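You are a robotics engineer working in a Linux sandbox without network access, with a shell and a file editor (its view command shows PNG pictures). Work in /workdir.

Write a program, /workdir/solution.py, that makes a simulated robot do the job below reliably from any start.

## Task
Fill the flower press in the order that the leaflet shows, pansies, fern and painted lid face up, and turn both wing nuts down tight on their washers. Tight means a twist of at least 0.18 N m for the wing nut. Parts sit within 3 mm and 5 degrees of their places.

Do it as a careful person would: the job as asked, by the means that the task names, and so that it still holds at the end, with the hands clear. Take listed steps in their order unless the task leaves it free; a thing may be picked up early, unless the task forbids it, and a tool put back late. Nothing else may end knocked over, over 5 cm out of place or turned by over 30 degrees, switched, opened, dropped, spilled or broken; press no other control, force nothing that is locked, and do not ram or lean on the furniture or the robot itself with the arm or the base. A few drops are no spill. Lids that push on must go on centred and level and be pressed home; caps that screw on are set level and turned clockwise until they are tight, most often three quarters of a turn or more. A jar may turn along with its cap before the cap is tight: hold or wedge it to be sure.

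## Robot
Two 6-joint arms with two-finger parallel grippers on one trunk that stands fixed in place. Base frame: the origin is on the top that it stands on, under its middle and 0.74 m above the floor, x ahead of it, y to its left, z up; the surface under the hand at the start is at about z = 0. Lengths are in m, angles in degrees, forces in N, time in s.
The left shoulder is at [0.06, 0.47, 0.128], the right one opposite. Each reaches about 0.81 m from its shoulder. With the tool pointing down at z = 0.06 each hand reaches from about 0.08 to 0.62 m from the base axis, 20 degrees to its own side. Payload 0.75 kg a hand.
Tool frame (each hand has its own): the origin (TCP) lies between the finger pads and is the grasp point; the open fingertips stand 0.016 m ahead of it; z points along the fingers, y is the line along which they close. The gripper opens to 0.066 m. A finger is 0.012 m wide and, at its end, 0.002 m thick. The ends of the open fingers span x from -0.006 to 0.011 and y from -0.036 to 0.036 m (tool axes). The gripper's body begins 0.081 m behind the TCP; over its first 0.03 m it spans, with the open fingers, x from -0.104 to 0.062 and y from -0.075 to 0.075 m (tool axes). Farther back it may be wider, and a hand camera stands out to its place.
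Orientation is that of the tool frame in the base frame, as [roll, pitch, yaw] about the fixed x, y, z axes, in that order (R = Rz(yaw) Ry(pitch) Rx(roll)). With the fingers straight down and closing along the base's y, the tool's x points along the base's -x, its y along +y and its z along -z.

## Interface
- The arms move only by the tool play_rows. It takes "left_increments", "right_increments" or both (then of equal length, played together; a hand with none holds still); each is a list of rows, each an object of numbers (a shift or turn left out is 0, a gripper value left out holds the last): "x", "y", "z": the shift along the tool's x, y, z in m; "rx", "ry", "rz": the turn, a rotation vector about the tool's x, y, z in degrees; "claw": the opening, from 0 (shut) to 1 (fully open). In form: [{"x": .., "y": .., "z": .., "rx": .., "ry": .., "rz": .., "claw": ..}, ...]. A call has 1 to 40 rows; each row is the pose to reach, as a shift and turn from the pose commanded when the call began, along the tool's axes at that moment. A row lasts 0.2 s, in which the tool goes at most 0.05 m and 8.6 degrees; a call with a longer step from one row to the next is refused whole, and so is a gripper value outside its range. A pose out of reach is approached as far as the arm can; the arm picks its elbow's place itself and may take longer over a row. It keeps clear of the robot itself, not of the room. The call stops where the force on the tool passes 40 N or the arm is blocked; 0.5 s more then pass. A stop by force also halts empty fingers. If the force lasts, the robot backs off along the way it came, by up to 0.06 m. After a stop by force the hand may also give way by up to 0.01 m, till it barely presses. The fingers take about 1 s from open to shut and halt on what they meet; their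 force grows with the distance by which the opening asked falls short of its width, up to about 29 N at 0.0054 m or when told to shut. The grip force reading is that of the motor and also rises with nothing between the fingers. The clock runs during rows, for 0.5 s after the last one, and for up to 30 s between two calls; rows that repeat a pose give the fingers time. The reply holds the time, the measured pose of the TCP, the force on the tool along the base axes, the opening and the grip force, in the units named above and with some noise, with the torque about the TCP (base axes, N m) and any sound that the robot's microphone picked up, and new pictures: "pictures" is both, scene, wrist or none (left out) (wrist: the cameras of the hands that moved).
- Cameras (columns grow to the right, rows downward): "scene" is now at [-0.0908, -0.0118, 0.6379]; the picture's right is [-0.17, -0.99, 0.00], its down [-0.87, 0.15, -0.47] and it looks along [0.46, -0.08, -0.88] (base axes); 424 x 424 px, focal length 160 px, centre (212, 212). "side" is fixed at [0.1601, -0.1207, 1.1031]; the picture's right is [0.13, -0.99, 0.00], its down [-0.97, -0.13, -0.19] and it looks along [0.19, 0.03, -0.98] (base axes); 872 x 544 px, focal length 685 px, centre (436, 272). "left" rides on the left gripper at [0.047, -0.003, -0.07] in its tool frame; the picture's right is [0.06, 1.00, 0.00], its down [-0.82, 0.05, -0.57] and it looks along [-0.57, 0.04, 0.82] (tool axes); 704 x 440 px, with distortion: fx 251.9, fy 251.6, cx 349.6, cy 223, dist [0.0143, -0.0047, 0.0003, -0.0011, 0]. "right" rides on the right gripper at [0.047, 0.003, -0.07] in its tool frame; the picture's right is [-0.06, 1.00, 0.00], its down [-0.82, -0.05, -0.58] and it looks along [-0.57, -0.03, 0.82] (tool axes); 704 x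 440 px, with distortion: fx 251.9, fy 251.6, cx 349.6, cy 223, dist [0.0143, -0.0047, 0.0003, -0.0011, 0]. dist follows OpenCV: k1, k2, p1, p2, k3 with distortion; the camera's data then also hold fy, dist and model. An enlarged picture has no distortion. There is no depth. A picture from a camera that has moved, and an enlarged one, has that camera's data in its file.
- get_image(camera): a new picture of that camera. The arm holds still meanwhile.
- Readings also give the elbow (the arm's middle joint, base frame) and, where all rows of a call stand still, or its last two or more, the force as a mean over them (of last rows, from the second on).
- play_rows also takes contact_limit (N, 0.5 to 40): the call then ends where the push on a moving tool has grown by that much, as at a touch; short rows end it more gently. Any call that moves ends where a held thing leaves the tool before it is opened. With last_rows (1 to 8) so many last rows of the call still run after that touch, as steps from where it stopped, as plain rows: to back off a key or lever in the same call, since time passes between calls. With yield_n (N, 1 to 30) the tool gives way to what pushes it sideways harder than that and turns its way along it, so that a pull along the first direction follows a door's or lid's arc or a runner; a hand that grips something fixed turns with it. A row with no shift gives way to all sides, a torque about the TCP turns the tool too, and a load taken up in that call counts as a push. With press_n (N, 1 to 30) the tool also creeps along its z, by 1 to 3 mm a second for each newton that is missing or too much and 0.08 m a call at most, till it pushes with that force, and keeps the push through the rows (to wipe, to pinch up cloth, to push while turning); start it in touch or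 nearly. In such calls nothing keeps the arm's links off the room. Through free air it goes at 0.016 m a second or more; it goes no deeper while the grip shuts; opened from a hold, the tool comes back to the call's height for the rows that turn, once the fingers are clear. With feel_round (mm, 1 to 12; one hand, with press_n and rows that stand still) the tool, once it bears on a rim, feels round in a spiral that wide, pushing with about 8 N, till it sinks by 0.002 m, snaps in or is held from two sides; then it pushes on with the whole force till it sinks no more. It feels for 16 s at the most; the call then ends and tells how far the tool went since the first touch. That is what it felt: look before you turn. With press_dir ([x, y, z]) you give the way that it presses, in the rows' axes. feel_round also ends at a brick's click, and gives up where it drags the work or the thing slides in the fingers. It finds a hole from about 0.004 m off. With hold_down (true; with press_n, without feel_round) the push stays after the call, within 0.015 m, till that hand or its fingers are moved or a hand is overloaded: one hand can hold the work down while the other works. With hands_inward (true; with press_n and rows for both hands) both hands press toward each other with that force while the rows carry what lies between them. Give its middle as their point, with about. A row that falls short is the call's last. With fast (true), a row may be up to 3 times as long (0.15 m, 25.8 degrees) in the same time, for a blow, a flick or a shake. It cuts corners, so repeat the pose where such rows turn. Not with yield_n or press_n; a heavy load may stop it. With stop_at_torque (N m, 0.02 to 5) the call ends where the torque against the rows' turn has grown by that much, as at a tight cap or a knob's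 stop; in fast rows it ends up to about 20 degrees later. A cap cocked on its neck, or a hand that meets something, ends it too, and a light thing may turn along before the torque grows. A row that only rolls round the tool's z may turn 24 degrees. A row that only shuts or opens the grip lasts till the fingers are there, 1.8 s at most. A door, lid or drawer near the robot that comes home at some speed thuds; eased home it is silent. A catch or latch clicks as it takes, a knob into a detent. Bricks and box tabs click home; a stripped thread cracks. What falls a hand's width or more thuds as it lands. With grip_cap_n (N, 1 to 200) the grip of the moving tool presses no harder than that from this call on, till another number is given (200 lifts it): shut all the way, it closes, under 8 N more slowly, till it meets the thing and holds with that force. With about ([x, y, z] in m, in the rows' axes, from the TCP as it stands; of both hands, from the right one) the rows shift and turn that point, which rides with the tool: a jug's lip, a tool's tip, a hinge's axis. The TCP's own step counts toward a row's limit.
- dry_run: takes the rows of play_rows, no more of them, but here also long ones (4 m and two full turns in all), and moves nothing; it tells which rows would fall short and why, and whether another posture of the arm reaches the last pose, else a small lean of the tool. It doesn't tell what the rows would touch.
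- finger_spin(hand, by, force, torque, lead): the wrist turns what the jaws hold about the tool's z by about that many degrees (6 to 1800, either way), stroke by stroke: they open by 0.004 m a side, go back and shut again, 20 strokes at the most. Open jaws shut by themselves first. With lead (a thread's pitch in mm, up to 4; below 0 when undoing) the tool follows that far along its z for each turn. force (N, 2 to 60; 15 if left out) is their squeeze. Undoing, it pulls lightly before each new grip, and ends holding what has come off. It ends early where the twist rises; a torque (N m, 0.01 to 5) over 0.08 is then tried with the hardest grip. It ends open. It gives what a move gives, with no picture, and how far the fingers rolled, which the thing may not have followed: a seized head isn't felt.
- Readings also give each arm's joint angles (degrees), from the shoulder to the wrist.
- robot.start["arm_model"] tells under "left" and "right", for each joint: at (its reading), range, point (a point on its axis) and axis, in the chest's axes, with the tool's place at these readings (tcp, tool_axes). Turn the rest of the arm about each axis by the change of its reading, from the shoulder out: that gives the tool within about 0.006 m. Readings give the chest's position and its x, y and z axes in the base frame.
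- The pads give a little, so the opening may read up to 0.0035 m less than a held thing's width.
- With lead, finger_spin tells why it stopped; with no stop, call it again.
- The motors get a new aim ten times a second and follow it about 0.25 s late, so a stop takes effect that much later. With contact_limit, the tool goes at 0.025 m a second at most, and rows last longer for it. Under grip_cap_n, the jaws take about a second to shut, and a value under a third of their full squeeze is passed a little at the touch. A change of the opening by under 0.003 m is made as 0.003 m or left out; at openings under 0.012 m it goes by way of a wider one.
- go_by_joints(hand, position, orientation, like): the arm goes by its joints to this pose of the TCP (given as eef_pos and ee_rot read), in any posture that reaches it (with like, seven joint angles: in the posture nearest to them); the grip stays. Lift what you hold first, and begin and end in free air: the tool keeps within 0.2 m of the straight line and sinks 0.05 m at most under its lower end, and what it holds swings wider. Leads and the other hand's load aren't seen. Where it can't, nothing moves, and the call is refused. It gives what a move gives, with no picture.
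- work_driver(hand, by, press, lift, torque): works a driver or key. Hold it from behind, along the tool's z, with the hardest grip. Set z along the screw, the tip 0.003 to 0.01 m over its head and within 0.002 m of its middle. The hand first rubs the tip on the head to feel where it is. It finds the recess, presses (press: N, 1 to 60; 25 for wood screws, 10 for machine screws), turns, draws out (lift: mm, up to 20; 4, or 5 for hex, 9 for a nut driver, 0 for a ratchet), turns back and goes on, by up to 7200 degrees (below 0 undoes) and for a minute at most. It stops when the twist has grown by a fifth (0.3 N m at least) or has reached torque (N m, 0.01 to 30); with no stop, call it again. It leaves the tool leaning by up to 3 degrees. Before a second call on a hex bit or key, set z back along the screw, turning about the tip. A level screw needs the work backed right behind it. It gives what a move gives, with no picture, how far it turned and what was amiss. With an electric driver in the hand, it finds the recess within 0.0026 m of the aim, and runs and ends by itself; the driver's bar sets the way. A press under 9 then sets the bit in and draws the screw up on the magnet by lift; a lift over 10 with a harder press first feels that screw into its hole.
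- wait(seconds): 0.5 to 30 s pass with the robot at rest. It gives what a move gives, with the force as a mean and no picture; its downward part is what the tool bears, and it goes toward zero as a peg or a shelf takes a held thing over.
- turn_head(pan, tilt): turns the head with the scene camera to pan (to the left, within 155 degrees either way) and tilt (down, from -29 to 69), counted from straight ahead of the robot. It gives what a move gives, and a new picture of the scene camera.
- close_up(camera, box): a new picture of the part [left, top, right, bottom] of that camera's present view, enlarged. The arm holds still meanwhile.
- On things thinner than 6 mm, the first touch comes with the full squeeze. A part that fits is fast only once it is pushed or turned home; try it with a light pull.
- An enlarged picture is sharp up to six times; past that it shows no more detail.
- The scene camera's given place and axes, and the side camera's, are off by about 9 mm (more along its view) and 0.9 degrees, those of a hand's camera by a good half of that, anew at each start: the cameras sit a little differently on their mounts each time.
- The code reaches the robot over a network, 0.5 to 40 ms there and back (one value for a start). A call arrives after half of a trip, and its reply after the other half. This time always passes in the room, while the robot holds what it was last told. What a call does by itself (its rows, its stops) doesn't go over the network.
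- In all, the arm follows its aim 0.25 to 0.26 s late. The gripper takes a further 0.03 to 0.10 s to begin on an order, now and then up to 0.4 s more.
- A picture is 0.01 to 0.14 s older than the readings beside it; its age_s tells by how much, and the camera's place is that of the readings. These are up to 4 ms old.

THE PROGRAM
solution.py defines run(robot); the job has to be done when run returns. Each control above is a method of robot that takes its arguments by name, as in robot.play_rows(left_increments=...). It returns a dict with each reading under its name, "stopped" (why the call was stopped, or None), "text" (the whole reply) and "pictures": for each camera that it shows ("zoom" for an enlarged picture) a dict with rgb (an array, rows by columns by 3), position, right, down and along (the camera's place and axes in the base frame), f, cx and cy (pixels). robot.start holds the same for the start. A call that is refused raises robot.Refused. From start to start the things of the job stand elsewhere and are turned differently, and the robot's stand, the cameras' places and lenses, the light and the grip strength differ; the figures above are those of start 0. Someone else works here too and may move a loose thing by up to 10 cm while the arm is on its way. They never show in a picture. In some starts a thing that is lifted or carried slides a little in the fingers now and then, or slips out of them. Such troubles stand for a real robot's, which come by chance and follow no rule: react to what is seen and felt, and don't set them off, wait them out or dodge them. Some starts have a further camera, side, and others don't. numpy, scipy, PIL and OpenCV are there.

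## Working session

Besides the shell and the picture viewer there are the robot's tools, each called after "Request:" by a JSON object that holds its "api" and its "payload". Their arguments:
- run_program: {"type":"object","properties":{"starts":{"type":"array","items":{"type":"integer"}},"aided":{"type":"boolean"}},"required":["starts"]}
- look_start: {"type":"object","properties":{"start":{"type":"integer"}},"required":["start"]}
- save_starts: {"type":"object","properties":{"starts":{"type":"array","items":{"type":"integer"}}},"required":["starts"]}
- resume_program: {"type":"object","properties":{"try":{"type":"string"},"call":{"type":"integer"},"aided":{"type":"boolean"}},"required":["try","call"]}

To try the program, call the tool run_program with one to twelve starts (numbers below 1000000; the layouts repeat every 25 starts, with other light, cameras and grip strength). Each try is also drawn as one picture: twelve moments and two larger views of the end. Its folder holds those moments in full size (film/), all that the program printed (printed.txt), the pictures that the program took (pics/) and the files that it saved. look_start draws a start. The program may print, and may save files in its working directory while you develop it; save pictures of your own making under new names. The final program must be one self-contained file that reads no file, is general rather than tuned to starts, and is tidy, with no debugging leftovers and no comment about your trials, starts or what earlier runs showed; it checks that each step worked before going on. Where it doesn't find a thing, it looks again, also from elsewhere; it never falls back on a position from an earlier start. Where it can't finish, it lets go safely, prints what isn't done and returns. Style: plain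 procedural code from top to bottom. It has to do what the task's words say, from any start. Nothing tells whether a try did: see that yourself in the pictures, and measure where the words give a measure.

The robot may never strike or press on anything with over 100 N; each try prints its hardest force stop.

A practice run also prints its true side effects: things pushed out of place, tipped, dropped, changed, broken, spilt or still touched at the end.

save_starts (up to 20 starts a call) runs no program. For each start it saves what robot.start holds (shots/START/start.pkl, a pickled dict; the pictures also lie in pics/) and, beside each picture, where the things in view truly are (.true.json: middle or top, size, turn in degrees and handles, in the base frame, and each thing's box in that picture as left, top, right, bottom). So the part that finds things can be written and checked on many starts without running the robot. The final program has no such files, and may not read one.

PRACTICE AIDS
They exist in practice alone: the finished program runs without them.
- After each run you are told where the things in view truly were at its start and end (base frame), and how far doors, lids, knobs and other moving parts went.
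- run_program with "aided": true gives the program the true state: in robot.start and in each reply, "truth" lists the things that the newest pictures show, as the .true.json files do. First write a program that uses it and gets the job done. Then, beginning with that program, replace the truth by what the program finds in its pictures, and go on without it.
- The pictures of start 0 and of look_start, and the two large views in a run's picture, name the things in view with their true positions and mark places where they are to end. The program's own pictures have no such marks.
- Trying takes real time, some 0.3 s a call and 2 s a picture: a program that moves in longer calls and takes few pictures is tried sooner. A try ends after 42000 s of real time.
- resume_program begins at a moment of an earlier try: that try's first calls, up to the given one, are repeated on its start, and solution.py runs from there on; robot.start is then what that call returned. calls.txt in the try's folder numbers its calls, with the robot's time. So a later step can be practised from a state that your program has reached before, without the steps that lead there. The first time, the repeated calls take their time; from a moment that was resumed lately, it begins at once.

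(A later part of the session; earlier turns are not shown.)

```bash
cd /workdir; wc -l src/*.py solution.py; cmp solution.py dev/final_054.py && echo same; cat src/p1_core.py
```

```text
   602 src/p1_core.py
   365 src/p2_vision.py
   485 src/p3_hands.py
   470 src/p4_task.py
  1878 solution.py
  3800 total
same
"""Fill the flower press in the leaflet's order and turn both wing nuts tight.

Everything is measured in the frame of the project board (x away from the robot, y to the left, z up).
The grid printed on the board tells where a hand camera truly is, and that keeps each arm calibrated.
"""
import cv2
import numpy as np
from scipy import ndimage
from scipy.optimize import least_squares
from scipy.spatial.transform import Rotation

RAD = np.pi / 180
UP = np.array([0.0, 0.0, 1.0])

# The board: height of its top, half size, and the spacing and origin of its grid.
MAT = 0.013
BOARD = np.array([0.19, 0.44])
GRID = 0.0254
GRID_ORIGIN = np.array([-0.160, 0.420])

# The hand: full opening, and the corners of the open fingertips in the tool frame.
OPENING = 0.066
TIP = 0.016
TIP_CORNERS = np.array([[0.0082, -0.033, TIP], [-0.0018, -0.033, TIP], [0.0082, 0.033, TIP], [-0.0018, 0.033, TIP]])

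# How far each joint rests behind its command after moving down or up its range; learnt further at work.
FRICTION_LAG = np.array([[-0.12, -2.2, -0.7, -0.1, -0.17, -0.12], [0.12, -0.15, 0.0, 0.1, 0.17, 0.12]]) * RAD
LAG_RANGE = np.array([0.3, 1.0, 0.7, 0.35, 0.45, 0.4]) * RAD
SHOULDER, ELBOW = np.eye(6)[1:3]

# Spread of an arm's unknown errors: joint zeros, wrist sag, place of its foot, place and turn of its camera.
ERROR_SPREAD = np.r_[0.03, 0.01, 0.01, 0.04, 0.04, 0.04, 0.01, 0.01, 0.02, 0.02, 0.002, [0.006] * 3, [0.008] * 3]


class Setback(Exception):
    """A step did not work out; the message says what was seen or felt."""


# ---------------------------------------------------------------- geometry

def rot_y(a):
    return np.array([[np.cos(a), 0, np.sin(a)], [0, 1, 0], [-np.sin(a), 0, np.cos(a)]])


def rot_z(a):
    return np.array([[np.cos(a), -np.sin(a), 0], [np.sin(a), np.cos(a), 0], [0, 0, 1]])


def turn(vector):
    return cv2.Rodrigues(np.array(vector, float))[0]


def turn_vector(R):
    return Rotation.from_matrix(R).as_rotvec()


def wrap(value, period=2 * np.pi):
    return (value + period / 2) % period - period / 2


def norm(v):
    return np.linalg.norm(v, axis=-1)


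def heading(v):
    return np.arctan2(v[1], v[0])


def tilt_of(R):
    return np.arccos(np.clip(R[2, 2], -1, 1))


def tool_down(yaw, lean=0.0):
    """Tool axes with the camera looking toward yaw and the fingers leaning that way by lean."""
    return rot_z(yaw) @ rot_y(np.pi - lean)


def jacobian(function, x, step=1e-5):
    y = function(x)
    return y, np.column_stack([(function(x + step * e) - y) / step for e in np.eye(len(x))])


# ---------------------------------------------------------------- arm model

def make_arm(start, name):
    model = start["arm_model"][name]
    used = [0, 1, 3, 4, 5, 6]
    shoulder, elbow, wrist = (np.array(model["point"][j]) for j in (1, 3, 5))
    upper = elbow - shoulder
    side = np.sign(shoulder[1])
    outward = rot_z(-side * model["at"][0] * RAD)[:, 0]
    arm = dict(name=name, side=side, shoulder=shoulder + start["chest position"],
               lengths=(norm(upper), norm(wrist - elbow), norm(model["tcp"] - wrist)),
               crook=np.arctan2(upper @ outward, upper[2]) - model["at"][1] * RAD,
               limits=np.array(model["range"])[used] * RAD, lag=FRICTION_LAG.copy(),
               errors=np.zeros(len(ERROR_SPREAD)), spread=np.diag(ERROR_SPREAD ** 2), held=None, calibrated=False, allowance=0.0)
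    p, R = read_pose(start, name)
    view = make_view(start["pictures"][name])
    arm["mount"] = (R.T @ (view["p"] - p), R.T @ view["R"])
    arm["q"] = inverse(arm, p, R)
    arm["aim"] = arm["q"].copy()
    return arm


def read_pose(reply, name):
    R = Rotation.from_euler("xyz", reply[name + "_ee_rot"], degrees=True).as_matrix()
    return np.array(reply[name + "_eef_pos"], float), R


def forward(arm, q):
    """The pose that the robot reads for joint angles q, in its own frame."""
    upper, fore, hand = arm["lengths"]
    forearm = rot_z(q[0]) @ rot_y(q[1] + q[2])
    R = forearm @ rot_z(q[3]) @ rot_y(q[4]) @ rot_z(q[5])
    elbow = arm["shoulder"] + upper * (rot_z(q[0]) @ rot_y(q[1] + arm["crook"]))[:, 2]
    return elbow + fore * forearm[:, 2] + hand * R[:, 2], R


def inverse(arm, p, R):
    upper, fore, hand = arm["lengths"]
    d = p - hand * R[:, 2] - arm["shoulder"]
    bend = np.arccos(np.clip((d @ d - upper ** 2 - fore ** 2) / (2 * upper * fore), -1, 1))
    lift = np.arctan2(norm(d[:2]), d[2]) - np.arctan2(fore * np.sin(bend), upper + fore * np.cos(bend))
    W = (rot_z(heading(d)) @ rot_y(lift + bend)).T @ R
    return np.array([heading(d), lift - arm["crook"], bend + arm["crook"],
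                     heading(W[:, 2]), tilt_of(W), np.arctan2(W[2, 1], -W[2, 0])])


def joint_errors(q, errors):
    forearm = rot_y(q[1] + q[2]) @ rot_z(q[3])
    moment = np.cross((forearm @ rot_y(q[4]))[:, 2], -UP)
    return errors[:6] + [0, 0, 0, errors[6] * moment @ forearm[:, 2], errors[7] * moment @ forearm[:, 1], 0]


def hand_pose(w, arm, q=None, errors=None):
    """Where the tool truly is, on the board."""
    q = arm["q"] if q is None else q
    errors = arm["errors"] if errors is None else errors
    p, R = forward(arm, q + joint_errors(q, errors))
    origin, axes = w["board"]
    return axes.T @ (p + errors[8:11] - origin), axes.T @ R


def camera_mount(arm, errors):
    return arm["mount"][0] + errors[11:14], turn(errors[14:17]) @ arm["mount"][1]


def camera_pose(w, arm, q, errors):
    p, R = hand_pose(w, arm, q, errors)
    place, axes = camera_mount(arm, errors)
    return p + R @ place, R @ axes


def joints_for(w, arm, p, R):
    """The joint readings at which the tool truly has this pose on the board."""
    origin, axes = w["board"]
    q = inverse(arm, origin + axes @ p - arm["errors"][8:11], axes @ R)
    return q - joint_errors(q, arm["errors"])


def ease(w, arm, p, R):
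    """The angle that is left to the nearest joint limit, stretched elbow or straight wrist."""
    q = joints_for(w, arm, p, R)
    room = np.minimum(q - arm["limits"][:, 0], arm["limits"][:, 1] - q).min() - 4 * RAD
    return min(room, q[2] - arm["crook"] - 16 * RAD, q[4] - 15 * RAD)


def learn(arm, misfit, noise):
    """One Kalman step on the arm's errors, for a misfit that should be zero."""
    y, J = jacobian(misfit, arm["errors"])
    gain = arm["spread"] @ J.T @ np.linalg.inv(J @ arm["spread"] @ J.T + noise)
    arm["errors"] = arm["errors"] - gain @ y
    arm["spread"] = arm["spread"] - gain @ J @ arm["spread"]


# ---------------------------------------------------------------- moving

def take_readings(w, reply):
    for arm in w["arms"]:
        arm["q"] = inverse(arm, *read_pose(reply, arm["name"]))
        arm["joints"] = reply[arm["name"] + "_joint angles"]
        arm["gap"] = reply[arm["name"] + "_finger_gap"]
        arm["torque"] = np.array(reply[arm["name"] + "_ft_torque"])
    return reply


def play(w, arm, poses, claws=None, **options):
    """Send the tool through poses given in the robot's frame."""
    p0, R0 = forward(arm, arm["aim"])
    rows = []
    for i, (p, R) in enumerate(poses):
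        values = np.r_[R0.T @ (p - p0), turn_vector(R0.T @ R) / RAD]
        rows.append(dict(zip(("x", "y", "z", "rx", "ry", "rz"), np.round(values, 6).tolist())))
        if claws is not None:
            rows[-1]["claw"] = float(np.clip(claws[i] / OPENING, 0, 1))
    reply = take_readings(w, w["robot"].play_rows(**{arm["name"] + "_increments": rows}, **options))
    arm["aim"] = arm["q"].copy() if reply["stopped"] else inverse(arm, *poses[-1])
    return reply


def line(arm, start, end, speed):
    """Poses along the straight line between two sets of joint angles, easing in and out."""
    (p0, R0), (p1, _) = forward(arm, start), forward(arm, end)
    parts = [R0] + [forward(arm, start + (end - start) * s)[1] for s in (0.25, 0.5, 0.75, 1)]
    angle = 4 * max(norm(turn_vector(a.T @ b)) for a, b in zip(parts, parts[1:]))
    count = int(np.ceil(1.4 * max(norm(p1 - p0) / (0.2 * speed), angle / (8 * RAD), 0.1)))
    t = np.arange(1, count + 1) / count
    return [(p0 + (p1 - p0) * s, forward(arm, start + (end - start) * s)[1]) for s in t - 0.4 * np.sin(2 * np.pi * t) / (2 * np.pi)]


def drive(w, arm, poses):
    """Play any number of poses, and watch for stops and for the loss of what is held."""
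    while poses:
        turned = np.cumsum([0] + [norm(turn_vector(a[1].T @ b[1])) for a, b in zip(poses, poses[1:40])])
        count = np.searchsorted(turned, 150 * RAD)
        reply, poses = play(w, arm, poses[:count]), poses[count:]
        if reply["stopped"]:
            raise Setback(f"the {arm['name']} arm was stopped: {reply['stopped']}")
        if arm["held"] and arm["gap"] < arm["held"]["gap"] - 0.004:
            raise Setback(f"the {arm['held']['kind']} is no longer between the fingers")


def eased(arm, q, aim):
    """The command aim, but with shoulder and elbow amid their friction at the angles q, where they do not creep."""
    return np.where(SHOULDER + ELBOW, q + arm["lag"].mean(0), aim)


def step_joints(w, arm, goal, speed=0.15, rest=4, free=True):
    """Take up each joint's friction lag, then go straight to goal. In free air, ease off there and learn the lag."""
    need = goal - arm["q"]
    moving = abs(need) > 0.06 * RAD
    way = ((need > 0).astype(int), np.arange(6))
    idle = eased(arm, arm["q"], arm["aim"])
    taut, aim = (np.where(moving, q + arm["lag"][way], idle) for q in (arm["q"], goal))
    poses = line(arm, arm["aim"], taut, 0.23) + line(arm, taut, aim, speed) + [forward(arm, aim)] * rest
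    drive(w, arm, poses + [forward(arm, eased(arm, goal, aim))] * (free and rest > 0))
    if free and rest > 0:
        seen = np.clip(aim - arm["q"], FRICTION_LAG[way] - LAG_RANGE, FRICTION_LAG[way] + LAG_RANGE)
        arm["lag"][way] += moving * 0.4 * (seen - arm["lag"][way])


def reach(w, arm, p, R):
    if ease(w, arm, p, R) < -8 * RAD:
        raise Setback(f"the {arm['name']} arm does not reach {np.round(p, 3)}")
    return joints_for(w, arm, p, R)


def move(w, arm, p, R, speed=0.15, free=True):
    step_joints(w, arm, reach(w, arm, p, R), speed, free=free)


def dipped(w, arm, q, height):
    """The joint angles q, with the shoulder alone turned until the grasp point is at that height."""
    for _ in range(3):
        q = q + SHOULDER * (hand_pose(w, arm, q)[0][2] - height) / norm((forward(arm, q)[0] - arm["shoulder"])[:2])
    return q


def settle(w, arm, p, R, above, within, lever=0.03, slant=1.5 * RAD, tries=14):
    """Come to rest above a pose, so that a dip of the shoulder takes points within lever of the fingertips that close to theirs.

    Small misses are corrected by the wrist alone, which may slant the tool so much. Gives whether it got close enough.
    """
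    def misses(q):
        now, axes = hand_pose(w, arm, dipped(w, arm, q, p[2]))
        return np.r_[(now + TIP * axes[:, 2] - p - TIP * R[:, 2])[:2], turn_vector(axes @ R.T)]

    hover = dipped(w, arm, reach(w, arm, p, R), p[2] + above)
    for count in range(tries + 1):
        miss, J = jacobian(misses, arm["q"])
        level = -0.002 < hand_pose(w, arm)[0][2] - p[2] - above < 0.003
        if level and norm(miss[2:4]) < slant and np.hypot(norm(miss[:2]), lever * miss[4]) < within * (1 + count / 14):
            #D if within < 0.001: say('settled', count, miss[:2] * 1000, miss[2:] / RAD)
            return True
        goal = arm["q"] - np.r_[0, 0, 0, np.linalg.lstsq(J[[0, 1, 4], 3:], miss[[0, 1, 4]], rcond=None)[0]]
        if norm(miss[:2]) > 0.01 or norm(misses(goal)[2:4]) > 0.7 * slant:
            goal = hover
        if count < tries:
            step_joints(w, arm, goal if level else dipped(w, arm, goal, p[2] + above), 0.1)
    #D say('unsettled', miss[:2] * 1000, miss[2:] / RAD)
    return False


def dip(w, arm, height):
    """Go down a short way by the shoulder alone; the other joints rest, and so the line-up is kept."""
    step_joints(w, arm, dipped(w, arm, arm["q"], height), 0.04, free=False)
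    if 0.0012 < hand_pose(w, arm)[0][2] - height < 0.0045:
        drive(w, arm, [forward(arm, arm["aim"] + dipped(w, arm, arm["q"], height) - arm["q"])] * 4)


def roll(w, arm, by, step=22.5 * RAD, **options):
    """Turn the tool about its own axis, clockwise from above if by is positive. Gives why it was stopped, if it was."""
    angles = np.linspace(0, by / RAD, int(np.ceil(abs(by) / step)) + 1)[1:]
    rows = [dict(rz=float(angle)) for angle in np.r_[angles, angles[-1]]]
    reply = take_readings(w, w["robot"].play_rows(**{arm["name"] + "_increments": rows}, **options))
    arm["aim"] = arm["q"].copy() if reply["stopped"] else arm["aim"] + by * np.eye(6)[5]
    return reply["stopped"]


def set_fingers(w, arm, gap, force=200):
    here = forward(arm, eased(arm, arm["q"], arm["aim"]))
    play(w, arm, [here] * 3, [gap] * 3, grip_cap_n=force)


def fix_command(w, arm):
    """Rows count from the commanded pose, which is not read out: in free air, set it to a known one."""
    p, R = forward(arm, arm["aim"])
    angles = Rotation.from_matrix(R).as_euler("xyz", degrees=True)
    try:
        take_readings(w, w["robot"].go_by_joints(hand=arm["name"], position=p.tolist(), orientation=angles.tolist(), like=arm["joints"]))
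    except w["robot"].Refused:
        pass


def park(w, arm):
    """Raise the arm out of the head camera's view, above its own end of the board."""
    p, _ = forward(arm, arm["aim"])
    spot = arm["shoulder"] + [0.18, 0, 0.2]
    if norm(p - spot) > 0.03:
        if p[2] < 0.14:
            rise(w, arm, 0.15)
        drive(w, arm, line(arm, arm["aim"], inverse(arm, spot, tool_down(0)), 0.22))
        fix_command(w, arm)


def rise(w, arm, height):
    """Go up to a height, drawing in toward the shoulder where the arm is too short."""
    p, R = hand_pose(w, arm)
    if p[2] < height - 0.004:
        goal = np.r_[p[:2], height]
        inward = w["board"][1].T @ -rot_z(arm["q"][0])[:, 0]
        while joints_for(w, arm, goal, R)[2] < arm["crook"] + 14 * RAD:
            goal = goal + 0.002 * inward
        step_joints(w, arm, joints_for(w, arm, goal, R), 0.1, rest=0)


# ---------------------------------------------------------------- cameras

def make_view(picture):
    focal = np.array([picture["f"], picture.get("fy", picture["f"])], float)
    centre = np.array([picture["cx"], picture["cy"]], float)
    rgb = np.ascontiguousarray(picture["rgb"], np.uint8)
    if "dist" in picture:
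        K = np.array([[focal[0], 0, centre[0]], [0, focal[1], centre[1]], [0, 0, 1]])
        maps = cv2.initUndistortRectifyMap(K, np.array(picture["dist"], float), None, K, rgb.shape[1::-1], cv2.CV_32FC1)
        rgb = cv2.remap(rgb, *maps, cv2.INTER_CUBIC, borderMode=cv2.BORDER_REPLICATE)
    axes = Rotation.from_matrix(np.column_stack([picture["right"], picture["down"], picture["along"]])).as_matrix()
    return dict(rgb=rgb, focal=focal, centre=centre, p=np.array(picture["position"], float), R=axes)


def project(view, points):
    d = (points - view["p"]) @ view["R"]
    return d[..., :2] / np.maximum(d[..., 2:], 1e-3) * view["focal"] + view["centre"]


def sight_lines(view, pixels):
    d = (pixels - view["centre"]) / view["focal"]
    return np.concatenate([d, np.ones_like(d[..., :1])], -1) @ view["R"].T


def on_level(view, pixels, z):
    d = sight_lines(view, pixels)
    return view["p"] + d * (z - view["p"][2]) / d[..., 2:]


def tones(rgb, blur=1.0):
    """Blueness, greenness and lightness of each pixel, as logarithms."""
    log = np.log(cv2.GaussianBlur(rgb.astype(np.float32), (0, 0), blur) + 4)
    return log[..., 2] - log[..., 0], log[..., 1] - (log[..., 0] + log[..., 2]) / 2, log.mean(-1)


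def mat_pixels(rgb):
    blue, green, light = tones(rgb)
    rough = (blue > 0.15) & (blue < 0.9) & (abs(green) < 0.12) & (light > 4.0)
    if rough.sum() < 500:
        return rough & False
    rough &= blue > 0.7 * np.percentile(blue[rough], 90)
    b, g, l = (np.median(t[rough]) for t in (blue, green, light))
    return (abs(blue - b) < 0.4 * b + 0.02) & (abs(green - g) < 0.05) & (light > l - 0.55) & (light < l + 0.45)


def shrink(mask, by):
    return cv2.erode(mask.astype(np.uint8), np.ones((2 * by + 1,) * 2, np.uint8), borderValue=0) > 0


def grow(mask, by):
    return cv2.dilate(mask.astype(np.uint8), cv2.getStructuringElement(cv2.MORPH_ELLIPSE, (2 * by + 1,) * 2)) > 0


def biggest_outline(mask):
    outlines = cv2.findContours(mask.astype(np.uint8), cv2.RETR_EXTERNAL, cv2.CHAIN_APPROX_NONE)[0]
    if not outlines:
        raise Setback("the picture does not show what was looked for")
    return max(outlines, key=cv2.contourArea)[:, 0]


def grid_points(view):
    """Points on the board's thin light lines, with the direction across each line."""
    mat = shrink(mat_pixels(view["rgb"]), 4)
    if mat.sum() < 500:
        return np.zeros((0, 2)), np.zeros((0, 2))
    gy, gx = np.gradient(cv2.GaussianBlur(view["rgb"].astype(np.float32).mean(-1), (0, 0), 1.3))
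    (gxy, gxx), gyy = np.gradient(gx), np.gradient(gy, axis=0)
    weight = (np.maximum(np.hypot((gxx - gyy) / 2, gxy) - (gxx + gyy) / 2, 0) * mat) ** 2
    angle = np.arctan2(cv2.GaussianBlur(-2 * gxy * weight, (0, 0), 3), cv2.GaussianBlur((gyy - gxx) * weight, (0, 0), 3)) / 2
    nx, ny = np.cos(angle), np.sin(angle)
    crest = -(gxx * nx * nx + 2 * gxy * nx * ny + gyy * ny * ny)
    offset = (gx * nx + gy * ny) / np.maximum(crest, 1e-6)
    found = mat & (abs(offset) < 0.6) & (crest > max(3 * np.median(abs(gxx + gyy)[mat]), 0.15))
    across = np.stack([nx[found], ny[found]], -1)
    pixels = np.argwhere(found)[:, ::-1] + across * offset[found][:, None]
    d = sight_lines(view, pixels)
    steep = d[:, 2] < -0.4 * norm(d)
    return pixels[steep], across[steep]


def grid_coordinates(view, pixels, across):
    """For each line point: the board axis that it marks, its place on it, metres a pixel, and if it lines up."""
    d, R = sight_lines(view, pixels), view["R"]
    slope = (MAT - view["p"][2]) * (R[:2, :2] - d[:, :2, None] / d[:, 2, None, None] * R[2, :2])
    slope = slope / d[:, 2, None, None] / view["focal"][0]
    match = abs(np.einsum("nij,nj->ni", slope, across)) / norm(slope)
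    pick = (np.arange(len(d)), match.argmax(1))
    return pick[1], on_level(view, pixels, MAT)[pick], norm(slope)[pick], match[pick] > 0.96


def level_by_lines(view, pixels, across, spread):
    """The camera's axes from the directions of the longer pieces of line."""
    axis, _, _, good = grid_coordinates(view, pixels, across)
    normals, along, weights = [], [], []
    for a in (0, 1):
        some = pixels[good & (axis == a)]
        columns, rows = np.round(some).astype(int).T
        drawn = np.zeros(view["rgb"].shape[:2], bool)
        drawn[rows, columns] = True
        piece = ndimage.label(grow(drawn, 2))[0][rows, columns]
        for k in np.flatnonzero(np.bincount(piece, minlength=1) >= 14):
            points = some[piece == k]
            _, size, ways = np.linalg.svd(points - points.mean(0), full_matrices=False)
            if size[1] < 0.5 * np.sqrt(len(points)):
                normal = np.cross(*sight_lines(view, points.mean(0) + np.outer([0, 1], ways[0])))
                normals.append(normal / norm(normal))
                along.append(np.eye(3)[1 - a])
                weights.append(1 / ((0.6 / size[0]) ** 2 + 0.004 ** 2))
    change = np.zeros(3)
    for scale in (0.1, 0.06, 0.04, 0.03, 0.02, 0.015, 0.01) if len(normals) > 3 else ():
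        turned = np.array(normals) @ turn(change).T
        miss, J = (turned * along).sum(1), np.cross(turned, along)
        weight = np.array(weights) / (1 + (miss / scale) ** 2) ** 2
        change -= np.linalg.solve(J.T * weight @ J + np.eye(3) / spread ** 2, J.T @ (miss * weight) + change / spread ** 2)
    return turn(change) @ view["R"]


def place_by_grid(view, rough):
    """The view with its camera's true pose and that pose's covariance, or None where too little grid shows."""
    pixels, across = grid_points(view)
    if len(pixels) < 200:
        return None
    fit = dict(view)
    if rough:
        fit["R"] = level_by_lines(view, pixels, across, 0.04)
        axis, place, size, good = grid_coordinates(fit, pixels, across)
        height = view["p"][2] - MAT
        heights = height + np.arange(-0.02, 0.02, 0.0005)
        beats = np.exp(2j * np.pi * np.outer(heights / height, place - view["p"][axis]) / GRID) * good / (1 + (size / 0.0008) ** 2)
        sums = np.array([beats[:, axis == a].sum(1) for a in (0, 1)])
        best = abs(sums).sum(0).argmax()
        shift = wrap(GRID_ORIGIN - np.angle(sums[:, best]) * GRID / (2 * np.pi) - view["p"][:2], GRID)
        fit["p"] = np.r_[view["p"][:2] + shift, MAT + heights[best]]
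    pull = np.diag([1 / 0.001 ** 2] * 3 + [1 / 0.005 ** 2] * 3) * (0.01 if rough else 2)
    for scale in (6, 4, 3, 2, 1.5, 1, 1, 1):
        axis, place, size, good = grid_coordinates(fit, pixels, across)
        d = sight_lines(fit, pixels)
        blur = np.hypot(size, 0.0004)
        miss = wrap(place - GRID_ORIGIN[axis], GRID) / blur
        slide = np.eye(3)[axis] - np.outer(d[np.arange(len(d)), axis] / d[:, 2], UP)
        J = np.c_[slide, np.cross(d, slide) * (MAT - fit["p"][2]) / d[:, 2:]] / blur[:, None]
        good &= size < GRID / 8
        weight = good / (1 + (miss / scale) ** 2) ** 2
        info = J.T * weight @ J + pull
        moved = np.r_[fit["p"] - view["p"], turn_vector(fit["R"] @ view["R"].T)]
        change = -np.linalg.solve(info, J.T @ (miss * weight) + pull @ moved)
        fit["p"], fit["R"] = fit["p"] + change[:3], turn(change[3:]) @ fit["R"]
    on_line = good & (abs(miss) < 1)
    if on_line.sum() < max(150, 0.85 * good.sum()):
        return None
    return dict(fit, spread=10 * np.linalg.inv(info))


def learn_from_view(w, arm, q, view):
    def misfit(errors):
        p, R = camera_pose(w, arm, q, errors)
        return np.r_[p - view["p"], turn_vector(R @ view["R"].T)]

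    arm["spread"][:6, :6] += np.diag([0.0003] * 3 + [0.001] * 3) ** 2
    learn(arm, misfit, view["spread"] + np.diag([0.0001] * 3 + [0.0007] * 3) ** 2)


def hand_picture(w, arm):
    view = make_view(w["robot"].get_image(camera=arm["name"])["pictures"][arm["name"]])
    view["p"], view["R"] = camera_pose(w, arm, arm["q"], arm["errors"])
    return view


def look(w, arm):
    """A picture from the hand, with the camera's pose on the board."""
    take_readings(w, w["robot"].wait(seconds=0.5))
    view = hand_picture(w, arm)
    placed = place_by_grid(view, False) or place_by_grid(view, True)
    if placed and norm(placed["p"] - view["p"]) < 0.008:
        learn_from_view(w, arm, arm["q"], placed)
        view["p"], view["R"] = camera_pose(w, arm, arm["q"], arm["errors"])
    return view


def calibrate_hand(w, arm):
    """Learn the arm's errors from its fingertips and from the grid, as seen in several postures."""
    side, shots = arm["side"], []
    arm.update(errors=np.zeros(len(ERROR_SPREAD)), spread=np.diag(ERROR_SPREAD ** 2))
    for x, y, z, yaw, lean in ((-0.17, 0.30, 0.19, 0, 0), (-0.09, 0.27, 0.15, 100, 0), (-0.10, 0.20, 0.15, 30, 25),
                               (-0.14, 0.24, 0.15, 170, 0), (-0.10, 0.20, 0.15, -20, 0)):
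        move(w, arm, np.array([x, side * y, z]), tool_down(-side * yaw * RAD, lean * RAD), speed=0.2)
        take_readings(w, w["robot"].wait(seconds=0.5))
        shots.append((arm["q"], hand_picture(w, arm)))

    # The fingers are what stays dark in all of the pictures.
    grey = np.sort([view["rgb"].max(-1) for _, view in shots], axis=0)[-2].astype(np.float32)
    grey = cv2.resize(cv2.GaussianBlur(grey, (0, 0), 0.5), None, fx=4, fy=4, interpolation=cv2.INTER_CUBIC)
    middle, low = 4 * (shots[0][1]["centre"] + [0, 60]).astype(int)
    dark = grey < (np.median(grey[:low // 2]) + np.percentile(grey[low:], 25)) / 2
    corners = []
    for inward, left in ((1, 0), (-1, middle)):
        outline = (biggest_outline(dark[:low, left:left + middle]) + [left, 0] + 0.5) / 4 - 0.5
        corners += [outline[(outline @ way).argmax()] for way in ([inward * 0.85, -0.55], [inward, 0.12])]

    def corner_misfit(errors):
        place, axes = camera_mount(arm, errors)
        return (project(dict(shots[0][1], p=place, R=axes), TIP_CORNERS) - corners).ravel()

    for blur in (6, 1):
        learn(arm, corner_misfit, blur ** 2 * np.diag([0.5, 1, 0.5, 2.5] * 2) ** 2)

    # The board's corner in the first picture tells which line of the grid is which.
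    used = 0
    for q, view in shots:
        view["p"], view["R"] = camera_pose(w, arm, q, arm["errors"])
        placed = place_by_grid(view, True)
        if placed and not used:
            rim = on_level(placed, biggest_outline(shrink(grow(shrink(mat_pixels(view["rgb"]), 2), 4), 1)), MAT)
            corner = np.array([np.percentile(rim[:, 0], 1), side * np.percentile(side * rim[:, 1], 99)])
            placed["p"][:2] += GRID * np.round((BOARD * [-1, side] - corner) / GRID)
        if placed:
            learn_from_view(w, arm, q, dict(placed, spread=placed["spread"] * 100))
            learn_from_view(w, arm, q, placed)
            used += 1
        elif not used:
            break
    if used < 3:
        raise Setback(f"the {arm['name']} hand's camera does not show the board's grid")
    arm["calibrated"] = True


def head_picture(w, corners):
    """An enlarged picture from the head that takes in these points of the board."""
    pixels = project(w["head"], corners)
    middle, half = (pixels.min(0) + pixels.max(0)) / 2, np.ptp(pixels, axis=0).max() / 2 + 2
    size = np.array(w["head"]["rgb"].shape[1::-1])
    half = min(half, size.min() / 2)
    middle = np.clip(middle, half, size - half)
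    reply = w["robot"].close_up(camera="scene", box=np.round(np.r_[middle - half, middle + half]).astype(int).tolist())
    return dict(make_view(reply["pictures"]["zoom"]), p=w["head"]["p"], R=w["head"]["R"])


def find_board(w):
    """Find the board by its outline, and from then on place the head camera relative to it."""
    pan, tilt = w["head poses"].pop(0)
    w["head poses"].append((pan, tilt))
    w["head"] = make_view(take_readings(w, w["robot"].turn_head(pan=pan, tilt=tilt))["pictures"]["scene"])
    rim = on_level(w["head"], biggest_outline(grow(shrink(mat_pixels(w["head"]["rgb"]), 1), 3)), MAT)
    middle = (rim.min(0) + rim.max(0)) / 2
    view = head_picture(w, middle + np.array([[x, y, 0] for x in (-0.24, 0.26) for y in (-0.52, 0.52)]))
    mat = mat_pixels(view["rgb"])
    near = abs(on_level(view, np.indices(mat.shape)[::-1].transpose(1, 2, 0), MAT) - middle)[..., :2] < BOARD + 0.07
    whole = np.zeros(mat.shape, np.uint8)
    cv2.fillPoly(whole, [biggest_outline(grow(shrink(mat & near.all(-1), 1), 8))], 1)
    cv2.fillPoly(whole, [cv2.convexHull(np.argwhere(grow(shrink(mat, 1), 2) & (whole > 0))[:, ::-1])], 2)
    outline = biggest_outline(whole == 2).astype(float)
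    (x, y), _, angle = cv2.minAreaRect(on_level(view, outline, MAT)[:, :2].astype(np.float32))
    origin, axes = np.array([x, y, 0]), rot_z(wrap(angle, 90) * RAD)

    def placed(change):
        return dict(view, p=axes.T @ (view["p"] - origin) + change[:3], R=turn(change[3:]) @ axes.T @ view["R"])

    def misfit(change):
        beyond = (abs(on_level(placed(change), outline, MAT)[:, :2]) - BOARD).max(1)
        return np.r_[beyond / 0.002, change / 0.02]

    fit = least_squares(misfit, np.zeros(6), loss="cauchy", x_scale=0.01)
    if np.mean(abs(fit.fun) < 2) < 0.7:
        raise Setback("the head camera does not show the project board")
    w["board"] = (origin, axes)
    w["head"].update(p=placed(fit.x)["p"], R=placed(fit.x)["R"])
```

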